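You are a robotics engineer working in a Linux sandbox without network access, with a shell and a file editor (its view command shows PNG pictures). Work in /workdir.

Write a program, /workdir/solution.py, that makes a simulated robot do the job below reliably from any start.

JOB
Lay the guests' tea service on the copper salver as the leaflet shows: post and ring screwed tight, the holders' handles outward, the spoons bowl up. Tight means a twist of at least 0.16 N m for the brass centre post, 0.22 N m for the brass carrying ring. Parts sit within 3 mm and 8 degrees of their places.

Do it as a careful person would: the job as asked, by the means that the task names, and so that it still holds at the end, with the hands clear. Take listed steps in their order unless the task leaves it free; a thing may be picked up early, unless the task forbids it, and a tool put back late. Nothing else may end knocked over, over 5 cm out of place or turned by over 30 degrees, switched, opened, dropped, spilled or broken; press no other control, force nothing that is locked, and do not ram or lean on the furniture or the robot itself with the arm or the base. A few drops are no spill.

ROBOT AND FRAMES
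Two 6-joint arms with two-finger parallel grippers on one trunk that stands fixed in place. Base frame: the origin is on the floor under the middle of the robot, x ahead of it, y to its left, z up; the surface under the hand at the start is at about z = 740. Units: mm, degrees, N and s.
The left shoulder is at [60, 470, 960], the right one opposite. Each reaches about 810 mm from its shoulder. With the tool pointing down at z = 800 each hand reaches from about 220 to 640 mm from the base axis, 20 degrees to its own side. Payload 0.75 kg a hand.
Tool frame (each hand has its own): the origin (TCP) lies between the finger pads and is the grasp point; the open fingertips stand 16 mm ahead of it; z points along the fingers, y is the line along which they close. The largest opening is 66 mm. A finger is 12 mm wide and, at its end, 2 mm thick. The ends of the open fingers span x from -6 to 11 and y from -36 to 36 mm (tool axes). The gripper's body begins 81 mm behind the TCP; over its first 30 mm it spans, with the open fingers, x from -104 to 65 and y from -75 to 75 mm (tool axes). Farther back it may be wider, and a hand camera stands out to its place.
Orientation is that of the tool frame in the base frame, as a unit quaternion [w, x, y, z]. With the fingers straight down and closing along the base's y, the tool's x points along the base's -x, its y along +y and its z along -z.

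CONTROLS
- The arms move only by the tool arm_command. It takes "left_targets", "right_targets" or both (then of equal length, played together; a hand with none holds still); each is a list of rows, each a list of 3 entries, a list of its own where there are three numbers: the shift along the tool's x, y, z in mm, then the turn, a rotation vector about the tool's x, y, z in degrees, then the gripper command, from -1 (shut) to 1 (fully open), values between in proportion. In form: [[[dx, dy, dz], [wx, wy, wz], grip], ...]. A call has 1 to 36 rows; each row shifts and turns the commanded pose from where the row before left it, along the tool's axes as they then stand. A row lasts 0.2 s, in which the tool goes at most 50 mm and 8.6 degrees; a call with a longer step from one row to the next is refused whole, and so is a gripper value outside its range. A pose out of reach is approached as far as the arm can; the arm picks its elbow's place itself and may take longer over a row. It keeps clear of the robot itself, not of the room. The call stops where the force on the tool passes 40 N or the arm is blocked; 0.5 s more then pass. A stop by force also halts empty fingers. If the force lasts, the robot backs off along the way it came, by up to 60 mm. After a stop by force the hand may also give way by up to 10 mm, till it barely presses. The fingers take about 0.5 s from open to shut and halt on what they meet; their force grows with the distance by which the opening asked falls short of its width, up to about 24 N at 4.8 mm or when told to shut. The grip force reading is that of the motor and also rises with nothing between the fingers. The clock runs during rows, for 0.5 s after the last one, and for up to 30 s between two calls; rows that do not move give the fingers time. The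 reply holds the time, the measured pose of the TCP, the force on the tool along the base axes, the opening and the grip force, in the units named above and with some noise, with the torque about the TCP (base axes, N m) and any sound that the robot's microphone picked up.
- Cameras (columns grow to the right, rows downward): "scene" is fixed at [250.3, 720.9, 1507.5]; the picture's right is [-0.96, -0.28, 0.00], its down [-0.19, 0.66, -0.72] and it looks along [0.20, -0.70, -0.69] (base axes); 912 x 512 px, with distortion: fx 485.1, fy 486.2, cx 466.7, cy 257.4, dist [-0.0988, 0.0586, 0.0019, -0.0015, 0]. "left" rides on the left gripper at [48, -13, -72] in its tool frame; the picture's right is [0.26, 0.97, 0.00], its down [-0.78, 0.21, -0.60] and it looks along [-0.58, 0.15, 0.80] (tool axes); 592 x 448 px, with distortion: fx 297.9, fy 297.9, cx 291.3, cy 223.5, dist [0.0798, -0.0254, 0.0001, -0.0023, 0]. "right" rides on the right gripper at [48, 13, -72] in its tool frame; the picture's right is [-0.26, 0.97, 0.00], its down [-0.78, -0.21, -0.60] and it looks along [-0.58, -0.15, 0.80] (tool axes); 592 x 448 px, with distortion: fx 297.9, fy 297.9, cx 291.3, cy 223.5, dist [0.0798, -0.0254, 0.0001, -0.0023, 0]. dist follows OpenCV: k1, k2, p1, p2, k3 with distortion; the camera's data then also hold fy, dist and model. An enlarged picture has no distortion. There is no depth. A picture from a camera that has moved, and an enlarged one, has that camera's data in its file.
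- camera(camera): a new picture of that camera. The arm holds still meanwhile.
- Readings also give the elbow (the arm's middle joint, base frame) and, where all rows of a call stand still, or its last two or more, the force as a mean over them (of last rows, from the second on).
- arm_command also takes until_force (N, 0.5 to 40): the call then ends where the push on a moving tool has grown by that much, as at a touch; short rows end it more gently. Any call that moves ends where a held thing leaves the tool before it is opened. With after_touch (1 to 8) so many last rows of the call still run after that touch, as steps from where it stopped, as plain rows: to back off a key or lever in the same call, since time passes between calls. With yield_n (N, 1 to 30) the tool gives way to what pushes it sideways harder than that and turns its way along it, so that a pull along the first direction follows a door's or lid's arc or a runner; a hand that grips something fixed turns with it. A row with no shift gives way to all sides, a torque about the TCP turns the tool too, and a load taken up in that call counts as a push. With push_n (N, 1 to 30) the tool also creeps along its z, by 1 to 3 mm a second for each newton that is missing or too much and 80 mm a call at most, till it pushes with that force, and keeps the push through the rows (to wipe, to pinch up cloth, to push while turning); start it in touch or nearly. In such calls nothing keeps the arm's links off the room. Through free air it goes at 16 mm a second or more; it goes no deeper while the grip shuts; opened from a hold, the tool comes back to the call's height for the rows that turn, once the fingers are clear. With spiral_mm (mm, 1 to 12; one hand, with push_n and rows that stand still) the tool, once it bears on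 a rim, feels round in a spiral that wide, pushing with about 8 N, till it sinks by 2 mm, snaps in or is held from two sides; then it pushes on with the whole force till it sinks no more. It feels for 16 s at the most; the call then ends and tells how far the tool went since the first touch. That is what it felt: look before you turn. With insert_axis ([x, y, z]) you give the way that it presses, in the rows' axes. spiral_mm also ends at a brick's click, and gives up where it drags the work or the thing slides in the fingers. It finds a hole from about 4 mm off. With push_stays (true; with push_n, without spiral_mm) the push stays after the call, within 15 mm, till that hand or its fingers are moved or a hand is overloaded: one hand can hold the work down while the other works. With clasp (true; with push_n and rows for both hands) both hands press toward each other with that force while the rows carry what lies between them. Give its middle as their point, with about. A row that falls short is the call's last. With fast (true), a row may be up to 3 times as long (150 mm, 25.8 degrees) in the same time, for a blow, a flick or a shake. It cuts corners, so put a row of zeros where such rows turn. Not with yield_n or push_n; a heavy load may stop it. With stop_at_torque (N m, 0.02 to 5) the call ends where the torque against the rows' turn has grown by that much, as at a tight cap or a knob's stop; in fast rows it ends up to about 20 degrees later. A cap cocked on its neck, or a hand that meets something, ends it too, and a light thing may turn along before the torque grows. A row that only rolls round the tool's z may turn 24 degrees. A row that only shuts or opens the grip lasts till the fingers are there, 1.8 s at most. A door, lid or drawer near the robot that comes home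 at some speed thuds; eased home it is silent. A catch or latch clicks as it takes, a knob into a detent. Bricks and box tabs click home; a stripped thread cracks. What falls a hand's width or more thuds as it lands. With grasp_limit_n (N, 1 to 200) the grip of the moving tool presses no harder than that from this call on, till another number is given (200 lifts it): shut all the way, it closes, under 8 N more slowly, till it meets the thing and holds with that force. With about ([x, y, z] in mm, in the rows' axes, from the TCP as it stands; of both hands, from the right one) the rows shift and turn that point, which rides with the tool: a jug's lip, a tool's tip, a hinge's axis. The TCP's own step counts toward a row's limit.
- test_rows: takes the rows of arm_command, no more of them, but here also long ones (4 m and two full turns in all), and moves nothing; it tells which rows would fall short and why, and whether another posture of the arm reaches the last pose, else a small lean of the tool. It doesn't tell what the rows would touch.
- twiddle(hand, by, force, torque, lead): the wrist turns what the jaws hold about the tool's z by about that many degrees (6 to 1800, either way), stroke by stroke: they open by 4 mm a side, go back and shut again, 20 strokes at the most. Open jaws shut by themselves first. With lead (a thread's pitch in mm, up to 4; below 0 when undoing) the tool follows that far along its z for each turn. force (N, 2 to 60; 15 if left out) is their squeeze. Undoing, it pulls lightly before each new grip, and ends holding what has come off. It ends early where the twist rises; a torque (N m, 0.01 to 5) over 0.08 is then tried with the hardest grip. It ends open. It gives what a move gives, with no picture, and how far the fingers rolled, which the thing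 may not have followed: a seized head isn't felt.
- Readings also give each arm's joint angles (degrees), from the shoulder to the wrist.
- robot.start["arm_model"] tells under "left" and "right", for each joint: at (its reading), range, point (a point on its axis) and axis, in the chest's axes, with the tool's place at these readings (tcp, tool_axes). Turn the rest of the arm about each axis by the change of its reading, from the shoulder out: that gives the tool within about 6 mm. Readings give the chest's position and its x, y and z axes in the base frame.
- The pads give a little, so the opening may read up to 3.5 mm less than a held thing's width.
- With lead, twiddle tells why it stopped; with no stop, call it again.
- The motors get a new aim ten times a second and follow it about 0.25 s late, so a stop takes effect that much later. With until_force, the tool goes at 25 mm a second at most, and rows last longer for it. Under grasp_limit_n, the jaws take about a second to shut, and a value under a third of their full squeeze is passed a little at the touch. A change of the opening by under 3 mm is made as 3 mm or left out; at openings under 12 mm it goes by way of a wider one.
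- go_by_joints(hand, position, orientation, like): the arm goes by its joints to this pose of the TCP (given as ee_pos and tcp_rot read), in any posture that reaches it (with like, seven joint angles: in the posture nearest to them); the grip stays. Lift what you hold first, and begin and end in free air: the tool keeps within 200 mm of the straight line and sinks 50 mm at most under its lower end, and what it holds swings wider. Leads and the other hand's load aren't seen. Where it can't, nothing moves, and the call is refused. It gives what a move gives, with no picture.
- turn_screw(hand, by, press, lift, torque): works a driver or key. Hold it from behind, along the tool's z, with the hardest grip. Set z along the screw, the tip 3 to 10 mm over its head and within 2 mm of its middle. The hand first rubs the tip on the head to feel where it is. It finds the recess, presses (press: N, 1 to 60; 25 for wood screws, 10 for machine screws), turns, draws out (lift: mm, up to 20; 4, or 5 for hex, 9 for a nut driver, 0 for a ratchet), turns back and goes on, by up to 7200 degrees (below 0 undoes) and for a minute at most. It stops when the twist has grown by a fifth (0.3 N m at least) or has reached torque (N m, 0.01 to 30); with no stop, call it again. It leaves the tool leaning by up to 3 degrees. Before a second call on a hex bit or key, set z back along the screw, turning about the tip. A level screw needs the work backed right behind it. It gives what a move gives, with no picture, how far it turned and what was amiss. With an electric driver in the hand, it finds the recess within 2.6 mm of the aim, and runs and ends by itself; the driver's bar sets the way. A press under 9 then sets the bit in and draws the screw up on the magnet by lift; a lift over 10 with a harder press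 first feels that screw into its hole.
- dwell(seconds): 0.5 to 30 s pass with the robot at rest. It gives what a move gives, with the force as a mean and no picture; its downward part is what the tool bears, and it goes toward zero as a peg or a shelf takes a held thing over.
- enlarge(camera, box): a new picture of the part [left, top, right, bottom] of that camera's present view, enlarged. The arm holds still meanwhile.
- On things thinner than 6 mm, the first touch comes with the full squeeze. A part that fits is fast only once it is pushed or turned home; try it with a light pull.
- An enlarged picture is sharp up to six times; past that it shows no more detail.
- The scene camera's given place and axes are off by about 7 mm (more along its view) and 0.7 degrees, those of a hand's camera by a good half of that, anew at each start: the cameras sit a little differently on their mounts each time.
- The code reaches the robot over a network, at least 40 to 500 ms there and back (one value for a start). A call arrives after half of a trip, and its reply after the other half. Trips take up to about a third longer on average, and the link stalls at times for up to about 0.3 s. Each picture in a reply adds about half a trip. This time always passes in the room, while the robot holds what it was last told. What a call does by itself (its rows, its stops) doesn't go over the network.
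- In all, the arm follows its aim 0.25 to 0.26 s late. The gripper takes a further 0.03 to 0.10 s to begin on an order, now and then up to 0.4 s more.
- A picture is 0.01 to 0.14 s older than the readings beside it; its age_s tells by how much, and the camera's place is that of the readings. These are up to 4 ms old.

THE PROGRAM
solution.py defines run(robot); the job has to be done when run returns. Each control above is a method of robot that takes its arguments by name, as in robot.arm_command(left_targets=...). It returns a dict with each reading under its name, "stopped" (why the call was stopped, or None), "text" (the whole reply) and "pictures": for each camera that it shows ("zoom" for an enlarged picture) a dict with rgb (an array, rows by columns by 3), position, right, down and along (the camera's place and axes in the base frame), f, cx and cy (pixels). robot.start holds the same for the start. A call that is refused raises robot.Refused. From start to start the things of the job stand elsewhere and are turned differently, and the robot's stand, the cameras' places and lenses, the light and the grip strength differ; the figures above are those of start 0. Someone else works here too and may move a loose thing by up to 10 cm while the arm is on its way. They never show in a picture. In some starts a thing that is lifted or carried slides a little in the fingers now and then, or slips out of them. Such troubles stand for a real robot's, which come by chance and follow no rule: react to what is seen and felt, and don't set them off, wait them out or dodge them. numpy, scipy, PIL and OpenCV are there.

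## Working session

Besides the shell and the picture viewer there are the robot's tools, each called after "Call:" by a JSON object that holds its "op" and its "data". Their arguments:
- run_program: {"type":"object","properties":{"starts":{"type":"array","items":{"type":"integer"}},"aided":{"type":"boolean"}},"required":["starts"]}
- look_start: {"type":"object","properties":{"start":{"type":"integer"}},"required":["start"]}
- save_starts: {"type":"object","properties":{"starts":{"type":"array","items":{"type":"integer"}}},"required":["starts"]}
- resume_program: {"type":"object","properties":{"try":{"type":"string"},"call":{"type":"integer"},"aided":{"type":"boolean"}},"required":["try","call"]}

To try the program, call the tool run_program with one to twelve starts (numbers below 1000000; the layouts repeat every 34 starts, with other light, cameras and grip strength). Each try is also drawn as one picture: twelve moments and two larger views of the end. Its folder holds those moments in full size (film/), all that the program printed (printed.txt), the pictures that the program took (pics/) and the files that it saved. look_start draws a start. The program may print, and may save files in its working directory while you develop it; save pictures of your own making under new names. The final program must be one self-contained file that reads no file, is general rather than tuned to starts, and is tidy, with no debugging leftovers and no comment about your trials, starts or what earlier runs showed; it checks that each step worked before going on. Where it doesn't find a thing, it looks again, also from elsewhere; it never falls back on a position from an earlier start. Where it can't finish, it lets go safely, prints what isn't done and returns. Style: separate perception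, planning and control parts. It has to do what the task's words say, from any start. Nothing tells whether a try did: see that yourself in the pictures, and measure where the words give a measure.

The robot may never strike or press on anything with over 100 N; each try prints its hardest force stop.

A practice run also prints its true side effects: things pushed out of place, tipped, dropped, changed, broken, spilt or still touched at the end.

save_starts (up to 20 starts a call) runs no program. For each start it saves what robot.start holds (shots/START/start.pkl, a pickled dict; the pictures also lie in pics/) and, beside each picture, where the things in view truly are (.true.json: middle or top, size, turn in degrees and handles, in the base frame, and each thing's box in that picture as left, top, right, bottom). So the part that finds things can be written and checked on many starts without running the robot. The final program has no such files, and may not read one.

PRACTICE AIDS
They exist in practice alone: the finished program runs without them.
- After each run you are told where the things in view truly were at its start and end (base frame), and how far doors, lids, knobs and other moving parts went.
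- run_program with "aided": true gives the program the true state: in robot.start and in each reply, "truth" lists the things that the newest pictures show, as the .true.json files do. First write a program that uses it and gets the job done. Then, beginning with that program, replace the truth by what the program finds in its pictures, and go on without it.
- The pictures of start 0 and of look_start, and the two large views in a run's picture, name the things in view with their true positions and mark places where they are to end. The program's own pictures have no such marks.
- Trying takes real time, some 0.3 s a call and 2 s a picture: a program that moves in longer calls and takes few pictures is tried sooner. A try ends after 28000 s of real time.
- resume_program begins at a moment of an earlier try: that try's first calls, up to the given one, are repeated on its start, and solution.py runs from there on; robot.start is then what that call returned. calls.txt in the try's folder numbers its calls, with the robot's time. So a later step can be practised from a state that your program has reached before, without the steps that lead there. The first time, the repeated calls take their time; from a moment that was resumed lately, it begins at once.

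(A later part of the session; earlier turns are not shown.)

```bash
cd /workdir; cat src/d_planning.py
```

```text
# ======================================================================================================================
# Planning
# ======================================================================================================================

JOINT_LOW = np.array([-130, -95, 19, -110, 14, -166]) * DEG
JOINT_HIGH = np.array([130, 69, 166, 110, 121, 166]) * DEG
JOINT_EASE = np.array([10, 6, 22, 50, 18, 20]) * DEG       # nearer than this to a limit, a posture is less welcome
LONGEST_SPAN, EASY_SPAN = 604.0, 596.0                      # from the shoulder to the wrist
CARRY_HEIGHT = 852.0                                        # over all loose things but the post, wherever they may be
HOVER = 12.0                                                # over the rim that a thing is put into
RELAY_COST = 4.0                                            # of setting a thing down and taking it anew


def strain(joints):
    """A cost that grows towards the limits of the joints; infinite beyond them."""
    room = np.minimum(joints - JOINT_LOW, JOINT_HIGH - joints)
    return np.where(np.all(room > 0, -1), np.sum(np.maximum(1 - room / JOINT_EASE, 0) ** 2, -1), np.inf)


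def within_reach(hand, tools, point=np.zeros(3), span=LONGEST_SPAN):
    """The tool pose(s), leaned about a point of the tool as far as the arm's length demands, and those leans."""
    pivot = carry(tools, point)
    to_wrist, to_shoulder = wrist_of(tools) - pivot, SHOULDER[hand] - pivot
    a, b = norm(to_wrist), norm(to_shoulder)
    lean = np.maximum(np.arccos(np.clip(np.sum(to_wrist * to_shoulder, -1) / (a * b), -1, 1))
                      - np.arccos(np.clip((a * a + b * b - span ** 2) / (2 * a * b), -1, 1)), 0)
    return turned_about(pivot, unit(np.cross(to_wrist, to_shoulder)) * lean[..., None]) @ tools, lean


def between(start, end, count):
    """Poses along the straight way from one pose to another, both included."""
    share = np.linspace(0, 1, count)[:, None]
    poses = start @ to_pose(share * to_step(inverse(start) @ end))
    poses[:, :3, 3] = start[:3, 3] + share * (end[:3, 3] - start[:3, 3])
    return poses


class Clutter:
    """All that the arm has to keep clear of: a height map grown by several margins, and the column on the salver.

    The column's dish overhangs, so it is kept as a table of distances by radius and height instead.
    """

    STEP, LOW, SIZE = 2.5, np.array([0.0, -700.0]), np.array([400, 640])
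    MARGINS = (2.5, 5, 7.5, 10, 15)
    FINGER_COSTS = np.array([np.inf, 2, 0.8, 0.3, 0.1, 0])          # by the number of margins that are kept
    BODY_COSTS = np.array([np.inf, np.inf, 3, 1.2, 0.4, 0])

    def __init__(self, world, without=None, unseen=0.0):
        mat, salver = world.calibration.mat(), world.calibration.salver()
        column = [thing for thing in world.others(without) if thing.place is not None and thing.kind in (POST, DISH, RING)]
        self.axis, free = salver[:3, 3].astype(np.float32), np.ones((64, 220), np.uint8)
        for thing in column:
            free[self.column_cells(carry(thing.pose, thing.kind.fine_skin))] = 0
        self.column = cv2.distanceTransform(free, cv2.DIST_L2, 5)
        cells = np.column_stack(grid(*(low + self.STEP * np.arange(size) for low, size in zip(self.LOW, self.SIZE)), [0]))
        tops = np.maximum(self.surroundings(world, cells), unseen)
        points = np.vstack([carry(salver, SALVER_SKIN), carry(mat, MAT_SKIN)] + [
            carry(thing.pose, thing.kind.skin) for thing in world.others(without) if thing not in column])
        np.maximum.at(tops, self.cells(points), points[:, 2])
        tops, ground = (layer.reshape(self.SIZE).astype(np.float32) for layer in (tops, world.level(cells)))
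        self.maps = []
        for margin in self.MARGINS:
            disc = cv2.getStructuringElement(cv2.MORPH_ELLIPSE, (2 * int(margin / self.STEP) + 1,) * 2)
            self.maps.append(np.maximum(cv2.dilate(tops, disc) + margin, cv2.dilate(ground, disc) + 0.3 * margin).ravel())

    @staticmethod
    def surroundings(world, cells):
        """The heights of the robot's own stand, of the leaflet, and of what else may stand behind the mat."""
        back = inverse(world.calibration.mat())
        x, y, _ = carry(back, cells).T
        beside = [points[:, 1].min() - 12 for points in (carry(back @ thing.pose, thing.kind.hull) for thing in world.things)
                  if points[:, 0].max() > LEAFLET_FOOT and points[:, 1].min() > 100]
        leaflet = (x > LEAFLET_FOOT) & (y > LEAFLET_SPAN[0]) & (y < min(beside + [LEAFLET_SPAN[1]]))
        return np.max([np.where(leaflet, np.minimum(TABLE_Z + 2.5 * (x - LEAFLET_FOOT), 1020), 0),
                       np.where((x > LEAFLET_FOOT - 15) & (y <= LEAFLET_SPAN[0] - 100), TABLE_Z + 50, 0),
                       np.where(cells[:, 0] < 178, 838, 0)]
                      + [np.where(norm(cells[:, :2] - shoulder[:2]) < 95, 1030, 0) for shoulder in SHOULDER.values()], 0)

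    def cells(self, points):
        i, j = (np.clip((points[..., axis] - np.float32(self.LOW[axis])) * np.float32(1 / self.STEP) + np.float32(0.5),
                        0, int(self.SIZE[axis]) - 1).astype(np.int32) for axis in (X, Y))
        return i * int(self.SIZE[1]) + j

    def column_cells(self, points):
        x, y, z = (points[..., axis] - self.axis[axis] for axis in (X, Y, Z))
        return np.minimum(np.sqrt(x * x + y * y) + 0.5, 63).astype(np.int32), np.clip(z + 0.5, 0, 219).astype(np.int32)

    def margins_kept(self, points, sag=0.0):
        """For each set of points, how many of the margins all of them keep."""
        cells, heights = self.cells(points), points[..., 2] - np.float32(sag)
        kept, live = np.full(len(points), len(self.maps)), np.arange(len(points))
        for heightmap in self.maps[::-1]:
            live = live[np.any(heights[live] < heightmap[cells[live]], 1)]
            kept[live] -= 1
        gap = self.column[self.column_cells(points[kept > 0])].min(1, initial=99)
        kept[kept > 0] = np.minimum(kept[kept > 0], np.searchsorted(self.MARGINS, gap - 1))
        return kept

    def room(self, hand, joints, openings, load=np.zeros((0, 3)), stride=1):
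        """The margins that the fingers and their load keep, and those that the rest of the arm keeps."""
        frames = joint_frames(hand, joints)
        tools = frames[-1].astype(np.float32)
        finger, kept = FINGER_SKIN[::stride].astype(np.float32), []
        for side in (1, -1):
            moved = tools @ shift(y=side * np.broadcast_to(openings, len(tools)) / 2).astype(np.float32)
            kept.append(self.margins_kept(carry(moved, finger * np.float32([1, side, 1]))))
        kept.append(self.margins_kept(carry(tools, load.astype(np.float32))))
        body = np.concatenate([carry(tools, BODY_SKIN[hand][::stride].astype(np.float32)),
                               carry(frames[3].astype(np.float32), FOREARM_SKIN[::stride].astype(np.float32))], 1)
        return np.min(kept, 0), self.margins_kept(body, 3.0)

    def cost(self, hand, joints, openings):
        costs = np.zeros(len(joints))
        for stride in (13, 1):
            live = np.isfinite(costs)
            fingers, body = self.room(hand, joints[live], openings[live], stride=stride)
            costs[live] = self.FINGER_COSTS[fingers] + self.BODY_COSTS[body]
        return costs


class Grasp:
    """One or many ways to hold a thing: the tool's pose in the thing's frame, and what goes with it.

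    The fingers come from `back` behind it with that `opening`, pass the thing's side for the last `depth` of the way,
    and close to the `width`.
    """

    def __init__(self, *fields):
        self.fields = [np.asarray(field) for field in fields]
        self.pose, self.width, self.opening, self.back, self.depth, self.cost = self.fields

    def __getitem__(self, index):
        return Grasp(*(field[index] for field in self.fields))

    def shifted_to(self, pose):
        return Grasp(pose, *self.fields[1:])

    @property
    def coaxial(self):
        """Whether it will do for screwing: the tool's axis is the thing's, and a hoop isn't held edge to edge."""
        point, along = self.pose[..., :3, 3], self.pose[..., :3, 2]
        return (along[..., 2] < -np.cos(6 * DEG)) & (norm(point[..., :2] + 4 * along[..., :2]) < 3) & (self.width < 30)


def touches(kind, pose, opening, margin):
    """Whether the gripper at a pose in the thing's frame comes within the margin of the thing."""
    points = carry(inverse(pose), kind.skin).astype(np.float32)
    near = on_finger(points[(np.abs(points[:, 0]) < 32) & (points[:, 2] < FINGERTIP + 3)], opening)
    return (FINGER.contains(near[near[:, 1] > -3], margin).any()
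            or any(body.contains(points[points[:, 2] < -62], 6).any() for body in GRIPPER_BODY.values()))


@functools.cache
def grasps_of(kind):
    """The grasps in which only the pads touch a thing of the kind; for a round one, those with one heading."""
    pitches = np.r_[np.arange(-45, 46, 5), 52, 60, 68, 76, np.arange(90, 271, 18), -76, -68, -60, -52] * DEG
    rows = []
    for site in kind.sites:
        opening = site.opening
        nearby = kind.fine_skin[norm(kind.fine_skin - site.point) < opening / 2 + 35]
        for heading, pitch in itertools.product(site.headings, pitches):
            poses = (shift(*site.point) @ turn(Z, heading - np.pi / 2) @ shift(np.arange(-6, 7, 2) if site.slack else [0])
                     @ turn(Y, np.pi + pitch) @ shift(-site.aside, 0, site.depth - FINGERTIP))
            (width, middle), pose = min(((pinch(carry(inverse(pose), nearby), opening), pose) for pose in poses),
                                        key=lambda option: option[0][0])
            pose = pose @ shift(y=middle * (site.slack > 0))
            if width < site.width + site.slack + 0.5 and not any(touches(kind, pose @ shift(z=-gap), opening, 1.5) for gap in (0, 25)):
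                back = max(40, FINGERTIP + 15 - carry(inverse(pose), kind.hull)[:, 2].min())
                rows.append((pose, max(width, site.width), opening, back, site.depth + 8, site.hold + site.swivel * abs(wrap(pitch))))
    return Grasp(*zip(*rows))


def handling_costs(clutter, hand, poses, grasps, depth):
    """The cost of taking a thing from each of the poses, or of leaving it there, with each of the grasps.

    `depth` is how far the thing has to move straight up or down there.
    """
    tools = poses[:, None] @ grasps.pose
    costs = np.where(tools[..., 2, 2] < -0.15, 0.3 * (1 + tools[..., 2, 2]) + 2 * np.abs(tools[..., 2, 1]), np.inf)
    live = np.nonzero(np.isfinite(costs))
    costs[live] += strain(joints_for(hand, within_reach(hand, tools[live])[0]))
    for share_back, rise, most_lean in ((0, 0, 2), (0, depth, 3), (0, depth + HOVER, 5), (0.5, 0, 4), (1, 0, 8)):
        live = np.nonzero(np.isfinite(costs))
        for part in np.array_split(np.arange(len(live[0])), len(live[0]) // 500 + 1):
            index = live[0][part], live[1][part]
            station, lean = within_reach(hand, shift(z=rise) @ tools[index] @ shift(z=-share_back * grasps.back[index[1]]))
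            joints = joints_for(hand, station)
            cost = np.where(lean < most_lean * DEG, 0.2 * strain(joints) + lean / (most_lean * DEG), np.inf)
            fine = np.isfinite(cost)
            if (rise != depth or not rise) and fine.any():
                cost[fine] += (0.4 if share_back or rise else 1) * clutter.cost(hand, joints[fine], grasps.opening[index[1]][fine])
            costs[index] += cost
    return costs


class Place:
    """Where a thing may be put: its pose, the turns about its axis that will do, with their costs, and its depth.

    A thing with a `foot` of some radius may be let go slightly tipped, and then settles by itself.
    """

    def __init__(self, pose, depth=0.0, spins=(0.0,), spin_costs=0.0, name=None, threaded=False, foot=0.0):
        self.pose, self.depth, self.name, self.threaded, self.foot = pose, depth, name, threaded, foot
        self.poses, self.pose_costs = pose @ turn(Z, spins), np.broadcast_to(spin_costs, len(spins))

    def allow_tipping(self):
        tips = shift(z=self.foot * np.sin(TIP)) @ turn(Z, circle(6)) @ turn(X, TIP) @ turn(Z, -circle(6))
        self.poses = np.vstack([self.poses, *(self.pose @ tips[:, None] @ inverse(self.pose) @ self.poses)])
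        self.pose_costs, self.foot = np.concatenate([self.pose_costs] + 6 * [self.pose_costs + 1.0]), 0.0

    def costs(self, clutter, hand, grasps):
        costs = handling_costs(clutter, hand, self.poses, grasps, self.depth) + self.pose_costs[:, None]
        return costs + np.where(grasps.coaxial, 40 * (np.pi - tilt_of(grasps.pose)), np.inf) if self.threaded else costs


TIP = 5 * DEG
FEET = {HOLDER: 20.0, GLASS: 17.5, LID: 29.0}
ANY_SPIN = circle(24)
DEPTHS = {POST: 10.0, DISH: 44.0, RING: 10.0, HOLDER: 7.0, GLASS: 22.0, LID: 6.0, SPOON: 40.0}


def places_for(world, kind):
    """The places of a kind on the salver, from the hardest to reach to the easiest.

    A thing that goes into another one is aimed halfway between its true place and the other's mouth.
    """
    poses, below = world.calibration.salver() @ LAYOUT[kind], {GLASS: HOLDER, LID: GLASS}.get(kind)
    for thing in world.of_kind(below):
        if thing.place is not None:
            poses[thing.place, :2, 3] = (poses[thing.place, :2, 3] + carry(thing.pose, below.height * UP)[:2]) / 2
    spins = np.zeros(1) if kind is HOLDER else circle(24 if kind.period else 48)
    spin_costs = 0.8 * np.abs(wrap(spins - SPOON_SPIN, np.pi)) * (kind is SPOON)
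    places = [Place(pose, DEPTHS[kind], spins, spin_costs, name, kind in TIGHT, FEET.get(kind, 0.0))
              for name, pose in enumerate(poses)]
    shoulders = [SHOULDER["right"]] if kind is SPOON else SHOULDER.values()
    return sorted(places, key=lambda place: -min(norm(place.pose[:2, 3] - shoulder[:2]) for shoulder in shoulders))


def on_salver(world, thing):
    return norm(thing.middle[:2] - world.calibration.salver()[:2, 3]) < SALVER_RADIUS


def origin_of(world, thing):
    """The place that a thing is to be taken from. An upright spoon turns a little to suit the fingers."""
    kind, upright = thing.kind, tilt_of(thing.pose) < 20 * DEG
    if kind is SPOON and upright:
        spins = np.arange(-75, 91, 15) * DEG
        return Place(thing.pose, DEPTHS[kind], spins, 1.5 * spins ** 2)
    return Place(thing.pose, DEPTHS[kind] * on_salver(world, thing), (0.0,) if kind.period else ANY_SPIN)


def free_spots(world, thing, radius):
    """Spots on the mat with so much room about them, apart from the thing; those first that both hands reach."""
    mat, salver = world.calibration.mat(), world.calibration.salver()
    others = np.vstack([carry(other.pose, other.kind.hull) for other in world.others(thing)] + [carry(mat, MAT_SKIN)])
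    spots = carry(mat, np.column_stack(grid(*(np.arange(low + radius + 4, high - radius - 4, 12)
                                              for low, high in MAT_EXTENT.T), [0])))
    free = np.minimum(cKDTree(others[:, :2]).query(spots[:, :2])[0], norm(spots[:, :2] - salver[:2, 3]) - SALVER_RADIUS)
    farthest = np.max([norm(spots[:, :2] - shoulder[:2]) for shoulder in SHOULDER.values()], 0)
    order = np.argsort(farthest - 3 * np.minimum(free - radius, 45))
    chosen = []
    for spot in spots[order[free[order] > radius + 10]]:
        if len(chosen) < 12 and all(norm(spot - other) > 50 for other in chosen):
            chosen.append(spot)
    return np.reshape(chosen, (-1, 3))


def stopovers(world, thing, lean=0):
    """Free places where the thing may be set down with that lean, to be taken anew."""
    kind = thing.kind
    if lean:
        spots = free_spots(world, thing, kind.shape.radius)[:4]
        return [Place(pose, 0.0, (0.0,) if kind.period else ANY_SPIN)
                for pose in stood(kind, rest_turns(kind, lean)[::5], spots, spots[:, 2]).reshape(-1, 4, 4)]
    if kind is SPOON:
        return [Place(pose, DEPTHS[kind], ANY_SPIN) for pose in world.empty_sockets()]
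    return [Place(shift(*spot), 0.0, circle(12) if kind.period else ANY_SPIN)
            for spot in free_spots(world, thing, norm(kind.hull[:, :2]).max())]


def last_resorts(world, thing, pose):
    """Free places where a thing may be left with the lean that it has at the pose."""
    spots, turns = free_spots(world, thing, thing.kind.shape.radius), turn(Z, circle(8)) @ shift(*-pose[:3, 3]) @ pose
    return [Place(pose) for pose in stood(thing.kind, turns, spots, spots[:, 2]).reshape(-1, 4, 4)]


class Transfer:
    """A plan to take a thing with one hand and put it down; `via` is the place, if that isn't yet its own."""

    def __init__(self, cost, thing=None, hand=None, via=None, grasp_costs=None, tipping=False):
        self.cost, self.thing, self.hand, self.via, self.grasp_costs = cost, thing, hand, via, grasp_costs
        self.tipping, self.grasp = tipping, None

    def misgivings(self):
        """The costs that a failure with the chosen grasp adds to all grasps, most to those like it."""
        if self.grasp is None:
            return 1.0
        steps = to_step(inverse(self.grasp.pose) @ grasps_of(self.thing.kind).pose)
        return 0.3 + 1.2 * np.exp(-norm(steps[:, :3]) / 15 - norm(steps[:, 3:]) / (25 * DEG))


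def plan_transfer(world, things, place, penalties):
    """The best way to bring one of the things to the place, or at least nearer to it; None if there is none.

    `penalties` maps a thing and a hand to the cost of each grasp that earlier failures add.
    """
    kind = things[0].kind
    grasps, clutters = grasps_of(kind), {thing: Clutter(world, thing) for thing in things}
    taking = {(thing, hand): origin_of(world, thing).costs(clutters[thing], hand, grasps).min(0) + grasps.cost
              + penalties.get((thing, hand), 0) for thing in things for hand in SIDE}
    ease = {thing: min(taking[thing, hand].min() for hand in SIDE) for thing in things}
    things = sorted((thing for thing in things if np.isfinite(ease[thing])), key=ease.get)
    if not things:
        return None
    if kind is SPOON:
        # A spoon in a tube bars the way to the stands behind it, so the awkward ones go first.
        things = [max(things, key=lambda thing: ease[thing] + 99 * on_salver(world, thing))]
    clutter = clutters[things[0]] if len(things) == 1 else Clutter(world)
    leaving = {hand: place.costs(clutter, hand, grasps).min(0) for hand in SIDE}
    tipping = place.foot and min((costs + grasps.cost).min() for costs in leaving.values()) > 2.5
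    if tipping:
        place.allow_tipping()
        leaving = {hand: place.costs(clutter, hand, grasps).min(0) for hand in SIDE}
    best = min((Transfer((taking[thing, hand] + leaving[hand]).min(), thing, hand, None, leaving[hand], tipping)
                for thing in things for hand in SIDE), key=lambda plan: plan.cost)
    for thing in things:
        if ease[thing] + RELAY_COST > best.cost or thing.place is not None:
            break
        for via in stopovers(world, thing):
            there = {hand: via.costs(clutters[thing], hand, grasps) for hand in SIDE}
            if not kind.period:
                there = {hand: costs.min(0, keepdims=True) for hand, costs in there.items()}
            onward = np.min([(there[hand] + leaving[hand] + grasps.cost).min(1) for hand in SIDE], 0)
            for hand in SIDE:
                totals = (there[hand] + taking[thing, hand]).min(1) + onward + RELAY_COST
                if totals.min() < best.cost:
                    spin = totals.argmin()
                    stop = Place(via.poses[spin], via.depth) if kind.period else via
                    best = Transfer(totals.min(), thing, hand, stop, there[hand][spin])
            if best.cost < 2 * RELAY_COST:
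                return best
    if np.isfinite(best.cost):
        return best
    return plan_righting(world, things, taking, clutters) if things[0].place is None else None


def plan_righting(world, things, taking, clutters):
    """A transfer that leaves one of the things upright, or else lying so that it can be set upright; or None."""
    best, grasps = Transfer(np.inf), grasps_of(things[0].kind)
    from_the_top = np.where(tilt_of(grasps.pose) > 117 * DEG, grasps.cost, np.inf)
    for thing in things:
        for lean in (lean for lean in thing.kind.rests if lean * DEG < tilt_of(thing.pose) + 10 * DEG and lean < 110):
            for via in stopovers(world, thing, lean):
                if norm(via.pose[:2, 3] - thing.pose[:2, 3]) < 30 and not lean or best.cost < lean / 10:
                    continue
                there = {hand: via.costs(clutters[thing], hand, grasps).min(0) for hand in SIDE}
                onward = min((costs + from_the_top).min() for costs in there.values()) + lean / 10
                best = min([best] + [Transfer((there[hand] + taking[thing, hand]).min() + onward, thing, hand, via, there[hand])
                                     for hand in SIDE], key=lambda plan: plan.cost)
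    return best if np.isfinite(best.cost) else None


def plan_grip(world, plan, penalty, near=None):
    """The grasp for a transfer and the tool's pose for it, if need be near a given one; None if there is none."""
    origin, grasps = origin_of(world, plan.thing), grasps_of(plan.thing.kind)
    costs = origin.costs(Clutter(world, plan.thing), plan.hand, grasps) + grasps.cost + plan.grasp_costs + penalty
    tools = origin.poses[:, None] @ grasps.pose
    if near is not None:
        costs += 4 * norm(to_step(inverse(near) @ tools)[..., 3:]) + 0.02 * norm(tools[..., :3, 3] - near[:3, 3])
    spin, index = np.unravel_index(costs.argmin(), costs.shape)
    return (index, tools[spin, index]) if np.isfinite(costs.min()) else None


def plan_release(clutter, hand, grasp, places, near=None):
    """The first of the places that a held thing can be put in, and its pose there; None if there is none."""
    for place in places:
        costs = place.costs(clutter, hand, grasp[None])[:, 0]
        if near is not None:
            costs += 4 * norm(to_step(inverse(near) @ place.poses @ grasp.pose)[..., 3:])
        if np.isfinite(costs.min()):
            return place, place.poses[costs.argmin()]
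    return None


def rising(hand, joints, lift):
    """The joint angles along a straight lift; the tool leans where the arm would be too short."""
    start = tool_pose(hand, joints)
    span = np.linspace(max(norm(wrist_of(start) - SHOULDER[hand]), EASY_SPAN), EASY_SPAN, 12)
    tools = within_reach(hand, shift(*np.linspace(np.zeros(3), lift, 12).T) @ start, span=span)[0]
    way = np.unwrap(np.vstack([joints, joints_for(hand, tools)[1:]]), axis=0)
    way = way[:np.argmax(np.r_[np.isnan(way).any(1), True])]
    return np.clip(way, np.minimum(JOINT_LOW, joints), np.maximum(JOINT_HIGH, joints))


def plan_route(clutter, hand, start, goal, opening, load=np.zeros((0, 3)), lowest=CARRY_HEIGHT):
    """Legs of joint angles from start to goal: up, across and down, as low as is free; None if no height is."""
    def kept(leg):
        return np.minimum(*clutter.room(hand, leg, opening, load))

    def way_up(joints, height):
        tool = tool_pose(hand, joints)
        rise = max(0, height - carry(tool, np.vstack([[0, opening / 2, FINGERTIP], [0, -opening / 2, FINGERTIP], load]))[:, 2].min())
        drifts = np.zeros(2), 0.3 * unit(tool[:2, 3] - clutter.axis[:2]), -0.6 * tool[:2, 2]
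        ways = [rising(hand, joints, rise * np.r_[drift, 1]) for drift in drifts]
        way, margins = max(((way, kept(way)) for way in ways), key=lambda option: (option[1].min(), option[1].mean()))
        return way if margins.min() >= min(margins[0], 3) else None

    for height in np.arange(lowest, 1130, 22):
        up, down = way_up(start, height), way_up(goal, height)
        if up is not None and down is not None:
            across = np.linspace(up[-1], down[-1], int(np.abs(down[-1] - up[-1]).max() / (1.5 * DEG)) + 3)
            if kept(across).min() == len(clutter.MARGINS):
                return [up, across, down[::-1]]
    return None


SIGHT_SPAN, SIGHT_CELLS = np.array([0.88, 0.66]), 41        # the tangents of half the cameras' angles of view


@functools.cache
def sight_of(hand):
    """Which directions of a hand's camera the open fingers leave free."""
    rays = np.column_stack(grid(*(np.linspace(-span, span, SIGHT_CELLS) for span in SIGHT_SPAN), [1]))
    hidden = fingers_hide(carry(CAMERA_MOUNT[hand], 300 * rays), CAMERA_MOUNT[hand][:3, 3], FULL_OPENING, 5)
    return np.pad(~hidden.reshape(SIGHT_CELLS, SIGHT_CELLS)[1:-1, 1:-1], 1)


def coverage(hand, cameras, spots):
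    """How well, from 0 to 1, a camera at each of the poses shows what stands at each of the spots."""
    shown = 1
    for height in (0, 45):
        ahead = carry(inverse(cameras), spots + height * UP)
        slant = ahead[..., :2] / np.maximum(ahead[..., 2:], 1) / SIGHT_SPAN
        index = np.round((np.clip(slant, -1, 1) + 1) * (SIGHT_CELLS - 1) / 2).astype(int)
        shown = shown * sight_of(hand)[index[..., 0], index[..., 1]]
    distance = norm(spots - cameras[..., None, :3, 3])
    steepness = (cameras[..., None, 2, 3] - spots[:, 2]) / distance
    return shown * np.clip((450 - distance) / 170, 0, 1) * np.clip((steepness - 0.45) / 0.25, 0, 1)


def plan_look(clutter, hand, joints, spots, needs, earlier=(), distances=(220, 340)):
    """The posture whose picture does most for the spots' needs, and its gain.

    It keeps away from the places of the earlier views' cameras.
    """
    count = 5000
    targets = spots[RANDOM.choice(len(spots), count, p=needs / needs.sum())]
    azimuth, spin, slant, distance = RANDOM.uniform([0, 0, 0, distances[0]], [2 * np.pi, 2 * np.pi, 0.8, distances[1]],
                                                    (count, 4)).T
    cameras = (shift(*targets.T) @ turn(Z, azimuth) @ turn(Y, np.pi + slant) @ turn(Z, spin) @ shift(z=-distance)
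               @ turn(X, -20 * DEG))
    postures = joints_for(hand, cameras @ inverse(CAMERA_MOUNT[hand]))
    live = np.flatnonzero(strain(postures) < 0.5)[:600]
    live = live[np.minimum(*clutter.room(hand, postures[live], FULL_OPENING)) == len(clutter.MARGINS)]
    if not len(live):
        return None, 0.0
    gains = coverage(hand, cameras[live], spots) @ needs
    merits = gains * (1 - 0.05 * np.abs(postures[live] - joints).max(1))
    for view in earlier:
        merits *= np.clip(norm(cameras[live, :3, 3] - view.camera[:3, 3]) / 120, 0.3, 1)
    return postures[live[merits.argmax()]], gains[merits.argmax()]
```

```bash
cd /workdir; sed -n 1,300p src/c_perception.py
```

```text
# ======================================================================================================================
# Perception
# ======================================================================================================================

RANDOM = np.random.default_rng(0)
DIRECTIONS = 8          # edge directions that the response maps tell apart
TEMPLATE_SIZE = 64


class View:
    """One undistorted picture of a hand's camera. `mount` and `camera` are filled in by the calibration."""

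    def __init__(self, hand, picture, joints, opening):
        self.hand, self.joints, self.opening = hand, joints, opening
        self.focal, self.centre = float(picture["f"]), np.array([picture["cx"], picture["cy"]], np.float32)
        self.size = np.array(picture["rgb"].shape[1::-1])
        image = cv2.GaussianBlur(picture["rgb"].astype(np.float32), (0, 0), 0.6)
        red, green, blue = cv2.split(image)
        total = red + green + blue + 40
        self.features = cv2.merge([np.sqrt(total / 3 - 5) * 0.094, (blue - red) / total * 1.5, (green - red) / total * 2.5])
        self.mount = self.camera = self.maps = None

    @property
    def tool(self):
        return self.camera @ inverse(self.mount)

    def project(self, points):
        return self.focal * points[..., :2] / np.maximum(points[..., 2:], 1) + self.centre

    def sees(self, points):
        """Whether points of the camera's frame are in the picture and not behind a finger."""
        pixels = self.project(points)
        seen = (points[:, 2] > 20) & np.all((pixels > 5) & (pixels < self.size - 6), 1)
        seen[seen] = ~fingers_hide(carry(self.mount, points[seen]), self.mount[:3, 3], self.opening, 0.9)
        return seen

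    def visible_edges(self, shape, pose, others=(), pixels_apart=4.0):
        """The edge samples in view of a shape at a pose in the camera's frame, behind others (shape, pose)."""
        eye = inverse(pose)[:3, 3]
        samples = shape.edges(eye, pixels_apart * norm(eye - shape.centre) / self.focal)
        samples = samples[self.sees(carry(pose, samples[:, :3]))]
        for other, other_pose in others:
            back = inverse(other_pose)
            samples = samples[~other.hides(carry(back @ pose, samples[:, :3]), back[:3, 3])]
        return samples

    def nearest_edges(self, pixels, along, spread):
        """For each pixel, how far across its direction the most likely edge lies, and how clear that edge is."""
        across = np.column_stack([along[:, 1], -along[:, 0]])
        reach = np.ceil(2.5 * spread) + 2
        offsets = np.arange(-reach, reach + 0.1, 0.5)
        taps = (pixels[:, None, None] + offsets[:, None, None] * across[:, None, None]
                + np.array([-1.5, 0, 1.5])[:, None] * along[:, None, None]).reshape(len(pixels), -1, 2)
        profile = cv2.remap(self.features, taps.astype(np.float32), None, cv2.INTER_LINEAR,
                            borderMode=cv2.BORDER_REPLICATE).reshape(len(pixels), -1, 3, 3).mean(2)
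        slope, offsets = norm(profile[:, 2:] - profile[:, :-2]), offsets[2:-2]
        before, here, after = slope[:, :-2], slope[:, 1:-1], slope[:, 2:]
        merit = ((here >= after) & (here > before)) * here / (here + 0.06) * np.exp(-0.5 * (offsets / spread) ** 2)
        best = np.arange(len(pixels)), merit.argmax(1)
        before, here, after = before[best], here[best], after[best]
        distance = offsets[best[1]] + 0.25 * (before - after) / np.minimum(before - 2 * here + after, -1e-9)
        found = merit[best] > 0
        return np.where(found, distance, 0), found * here ** 2 / (here ** 2 + 0.04 ** 2)

    def misfit(self, samples, pose, spread):
        """Each sample's distance to its edge in the picture, the edge's clarity and the distance's rate of change."""
        points, tangents = carry(pose, samples[:, :3]), samples[:, 3:6] @ pose[:3, :3].T
        slant = points[:, :2] / points[:, 2:]
        along = unit(tangents[:, :2] - slant * tangents[:, 2:])
        distance, clarity = self.nearest_edges(self.project(points), along, spread)
        rate = np.column_stack([along[:, 1], -along[:, 0], along[:, 0] * slant[:, 1] - along[:, 1] * slant[:, 0]])
        rate = (rate * self.focal / points[:, 2:]) @ pose[:3, :3]
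        return distance, clarity, np.hstack([rate, np.cross(samples[:, :3], rate)])

    def response_maps(self):
        """For each direction, by how many per cent an edge near each pixel beats chance; zero on the fingers."""
        if self.maps is None:
            gx, gy = (cv2.Sobel(self.features, cv2.CV_32F, dx, 1 - dx) / 8 for dx in (1, 0))
            xx, yy, xy = (cv2.GaussianBlur(product.sum(2), (0, 0), 0.9) for product in (gx * gx, gy * gy, gx * gy))
            power, angle = np.hypot(xx - yy, 2 * xy), np.arctan2(2 * xy, xx - yy)
            strength = power / (power + 0.015 ** 2) * power / (xx + yy + 1e-9)
            maps = np.array([cv2.GaussianBlur(cv2.dilate(strength * np.maximum(-np.cos(angle - double), 0) ** 2,
                                                         np.ones((3, 3))), (0, 0), 1.3) for double in circle(DIRECTIONS)])
            maps -= 0.15 + 0.6 * cv2.blur(maps.mean(0), (15, 15))
            columns, rows = np.meshgrid(*(np.linspace(0, size - 1, size // 6) for size in self.size))
            rays = np.column_stack([(np.column_stack([columns.ravel(), rows.ravel()]) - self.centre) / self.focal,
                                    np.ones(rows.size)])
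            clear = self.sees(300 * rays).reshape(rows.shape) if self.mount is not None else np.ones(rows.shape)
            self.maps = (100 * maps * (cv2.resize(clear.astype(np.float32), tuple(self.size.tolist())) > 0.9)).astype(np.int8)
            self.maps[:, [0, -1]] = self.maps[:, :, [0, -1]] = 0
        return self.maps

    def response(self, samples, poses):
        """The mean response of edge samples (one set, or a set for each pose) at poses in the camera's frame."""
        samples, poses = samples.astype(np.float32, copy=False), poses.astype(np.float32)
        points = poses[:, :3, :3] @ np.swapaxes(samples[..., :3], -1, -2) + poses[:, :3, 3:]
        tangents = poses[:, :3, :3] @ np.swapaxes(samples[..., 3:6], -1, -2)
        depth = np.maximum(points[:, 2], 1)
        x, y = points[:, 0] / depth, points[:, 1] / depth
        angle = np.arctan2(tangents[:, 1] - y * tangents[:, 2], tangents[:, 0] - x * tangents[:, 2])
        width, height = self.size.tolist()
        index = ((angle * (DIRECTIONS / np.pi) + (DIRECTIONS + 0.5)).astype(np.int32) % DIRECTIONS * height
                 + np.clip(y * self.focal + (self.centre[1] + 0.5), 0, height - 1).astype(np.int32)) * width
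        index += np.clip(x * self.focal + (self.centre[0] + 0.5), 0, width - 1).astype(np.int32)
        return np.sum(self.response_maps().ravel()[index] * samples[..., 6], 1) / (100 * samples[..., 6].sum(-1))


def fit(edges_at, poses_of, start, mean, information, spreads):
    """Gauss-Newton on the distances between modelled and pictured edges, with a normal prior on the parameters.

    poses_of(parameters) lists poses in a camera's frame; edges_at(poses) lists the view and the edge samples of each.
    Returns the parameters, their information matrix, and for each pose the weights of matched and of visible samples.
    """
    state, nudges = start.copy(), np.vstack([np.zeros(len(start)), 1e-5 * np.eye(len(start))])
    for spread in spreads:
        terms = edges_at(poses_of(state))
        for _ in range(2):
            total, pull, matches = information.copy(), information @ (mean - state), []
            for (view, samples), poses in zip(terms, poses_of(state + nudges)):
                if len(samples) < 4:
                    matches.append((0.0, 0.0))
                    continue
                distance, clarity, rate = view.misfit(samples, poses[0], spread)
                weight = samples[:, 6] * clarity / (1 + (distance / (0.8 * spread)) ** 2) ** 2
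                weight *= min(1, 130 / (weight.sum() + 1e-9)) / spread ** 2
                rate = rate @ to_step(inverse(poses[0]) @ poses[1:]).T / 1e-5
                total += rate.T @ (rate * weight[:, None])
                pull += rate.T @ (weight * distance)
                matches.append((samples[:, 6] @ (clarity * (np.abs(distance) < 1)), samples[:, 6].sum()))
            state = state + np.linalg.solve(total, pull)
    return state, total, np.array(matches)


def support(matches):
    """The share of the visible edge samples that lie on edges of the pictures; low where few are visible."""
    matched, visible = np.reshape(matches, (-1, 2)).sum(0)
    return matched / (visible + 4)


def explore(score, mean, spread, count, keep):
    """A random search about the mean, which then narrows; returns the best few parameter sets."""
    trials = mean + np.vstack([np.zeros(len(mean)), RANDOM.normal(size=(count, len(mean))) @ spread.T])
    best = trials[np.argsort(-np.concatenate([score(part) for part in np.array_split(trials, count // 5000 + 1)]))[:16]]
    for scale in (0.3, 0.15, 0.07, 0.03):
        trials = best[:, None] + scale * RANDOM.normal(size=(len(best), 40, len(mean))) @ spread.T
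        trials[:, 0] = best
        scores = score(trials.reshape(-1, len(mean))).reshape(len(best), -1)
        best = trials[np.arange(len(best)), scores.argmax(1)]
    return best[np.argsort(-scores.max(1))[:keep]]


def thinned(samples, count):
    return samples[np.linspace(0, len(samples) - 1, count).astype(int)]


class Calibration:
    """A Kalman filter over both arms' joint offsets, give and camera mounts, and the places of mat and salver."""

    ARM = {"left": 0, "right": 16}
    ARM_SPREAD = np.r_[np.array([1.5, 1, 1.5, 3, 1.5, 3.5]) * DEG, np.array([0.15, 0.3, 0.7, 0.7]) * DEG,
                       4, 4, 4, np.full(3, 0.5 * DEG)]
    VIEW_SPREAD = np.r_[0.7, 0.7, 0.7, np.full(3, 0.13 * DEG)]      # what is left unexplained in a single view

    def __init__(self):
        self.state = np.r_[np.zeros(32), 460, 120, 0, 0, 0, 0]
        self.covariance = np.diag(np.r_[self.ARM_SPREAD, self.ARM_SPREAD, 70, 80, 3 * DEG, 0.5, 0.5, 0.3 * DEG] ** 2)

    def joint_errors(self, hand, joints, state=None):
        """By how much the true joint angles exceed the readings."""
        own = (self.state if state is None else state)[..., self.ARM[hand]:]
        errors = own[..., :6] + 0 * joints
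        errors[..., 1:5] += own[..., 6:10] * weight_torques(hand, joints)[..., 1:5]
        return errors

    def mount(self, hand, state=None):
        return CAMERA_MOUNT[hand] @ to_pose((self.state if state is None else state)[..., self.ARM[hand]:][..., 10:16])

    def mat(self, state=None):
        state = self.state if state is None else state
        return shift(state[..., 32], state[..., 33], MAT_Z) @ turn(Z, state[..., 34])

    def salver(self, state=None):
        state = self.state if state is None else state
        return self.mat(state) @ shift(state[..., 35], state[..., 36]) @ turn(Z, state[..., 37])

    def camera(self, view, state):
        tool = tool_pose(view.hand, view.joints + self.joint_errors(view.hand, view.joints, state))
        return tool @ self.mount(view.hand, state) @ to_pose(state[..., 38:])

    def loosen_salver(self, distance):
        self.covariance[35:, 35:] += np.diag([distance, distance, distance / 60]) ** 2

    def fit_mount(self, view):
        """Finds where the camera sits on the hand, from the outline of the open, empty fingers."""
        outline = thinned(fingers_shape(view.opening).rims[:, [0, 1, 2, 3, 4, 5, 13]], 130)

        def poses_of(state):
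            return [inverse(self.mount(view.hand, state))]

        start, = explore(lambda states: view.response(outline, poses_of(states)[0]), self.state,
                         1.2 * np.linalg.cholesky(self.covariance), 4000, 1)
        state, information, matches = fit(lambda poses: [(view, outline)], poses_of, start, self.state,
                                          np.linalg.inv(self.covariance), (3, 2, 1, 1))
        view.maps = None
        if support(matches) > 0.6:
            self.state, self.covariance = state, np.linalg.inv(information)
        return support(matches) > 0.6

    def locate(self, view, things, held=None):
        """Finds the view's camera from the salver and the mat, and learns from it. Returns whether they were seen."""
        mean = np.r_[self.state, np.zeros(6)]
        covariance = np.diag(np.r_[np.zeros(38), self.VIEW_SPREAD ** 2])
        covariance[:38, :38] = self.covariance
        view.mount, view.camera = self.mount(view.hand), self.camera(view, mean)

        def poses_of(state):
            back = inverse(self.camera(view, state))
            return [back @ self.salver(state), back @ self.mat(state)]

        def edges_at(poses):
            others = [(thing.kind.shape, poses[1] @ inverse(self.mat()) @ thing.pose) for thing in things]
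            others += [(held[0].shape, inverse(view.mount) @ held[1])] if held else []
            return [(view, view.visible_edges(SALVER, poses[0], others, 7)),
                    (view, view.visible_edges(MAT, poses[1], others + [(SALVER, poses[0])], 7))]

        spread = np.linalg.cholesky(covariance)
        guesses = poses_of(mean + RANDOM.normal(size=(60, 44)) @ spread.T)[0]
        ahead = carry(inverse(poses_of(mean)[0]), [0, 0, 200.0])
        doubt = norm(view.project(carry(guesses, ahead)).std(0))
        starts = [mean]
        if doubt > 4:
            eye = inverse(poses_of(mean)[0])[:3, 3]
            outlines = [thinned(shape.edges(eye, 4), count) for shape, count in ((SALVER, 70), (MAT, 60))]
            starts = explore(lambda states: sum(map(view.response, outlines, poses_of(states))), mean, 1.2 * spread,
                             int(np.clip(10 * doubt ** 2, 2000, 40000)), 3)
        spreads = (4, 3, 2, 1.4, 1) if doubt > 4 else (3, 1.7, 1)
        state, information, matches = max((fit(edges_at, poses_of, start, mean, np.linalg.inv(covariance), spreads)
                                           for start in starts), key=lambda result: support(result[2]))
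        if support(matches) < 0.42 or matches[:, 0].sum() < (100 if doubt > 4 else 10):
            return False
        self.state, self.covariance = state[:38], np.linalg.inv(information)[:38, :38]
        view.mount, view.camera = self.mount(view.hand), self.camera(view, state)
        return True


class Thing:
    """A part that has been found. `place` numbers where on the salver it sits, once it does."""

    def __init__(self, kind, pose):
        self.kind, self.pose, self.place, self.tight = kind, pose, None, False

    @property
    def middle(self):
        return carry(self.pose, self.kind.shape.centre)


class World:
    """What is known of the table, and the views that show it as it now is. A thing in a hand isn't among its things."""

    def __init__(self):
        self.calibration, self.things, self.views = Calibration(), [], []

    def locate(self, view, held=None):
        """Finds the view's camera. What was measured against the mat or the salver follows their better estimates."""
        mat, salver = self.calibration.mat(), self.calibration.salver()
        seen = self.calibration.locate(view, self.things, held)
        with_mat, with_salver = self.calibration.mat() @ inverse(mat), self.calibration.salver() @ inverse(salver)
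        for thing in self.things:
            thing.pose = (with_mat if thing.place is None else with_salver) @ thing.pose
        for earlier in self.views:
            earlier.camera = with_mat @ earlier.camera
        return seen

    def of_kind(self, kind):
        return [thing for thing in self.things if thing.kind is kind]

    def others(self, thing):
        return [other for other in self.things if other is not thing]

    def missing(self):
        return [kind for kind in KINDS if len(self.of_kind(kind)) < kind.count]

    def at_place(self, kind, place):
        return next((thing for thing in self.of_kind(kind) if thing.place == place), None)

    def empty_sockets(self):
        """The poses of the salver's tubes and of the stands that have no spoon in them."""
        return [pose for pose in np.vstack([self.calibration.salver() @ TUBES, self.calibration.mat() @ STANDS])
                if all(norm(spoon.pose[:2, 3] - pose[:2, 3]) > 12 or tilt_of(spoon.pose) > 20 * DEG
                       for spoon in self.of_kind(SPOON))]

    def place_of(self, thing, slack=1.0):
        """The number of the place on the salver that the thing's pose fits, or None; `slack` scales the tolerances."""
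        for place, pose in enumerate(self.calibration.salver() @ LAYOUT[thing.kind]):
            local = inverse(pose) @ thing.pose
            x, y, z = carry(local, thing.kind.height / 2 * UP) - thing.kind.height / 2 * UP
            rise = THREAD_DEPTH if thing.kind in TIGHT and not thing.tight else 0
            angle = np.hypot(tilt_of(local), yaw_of(local) * (thing.kind is HOLDER))
```

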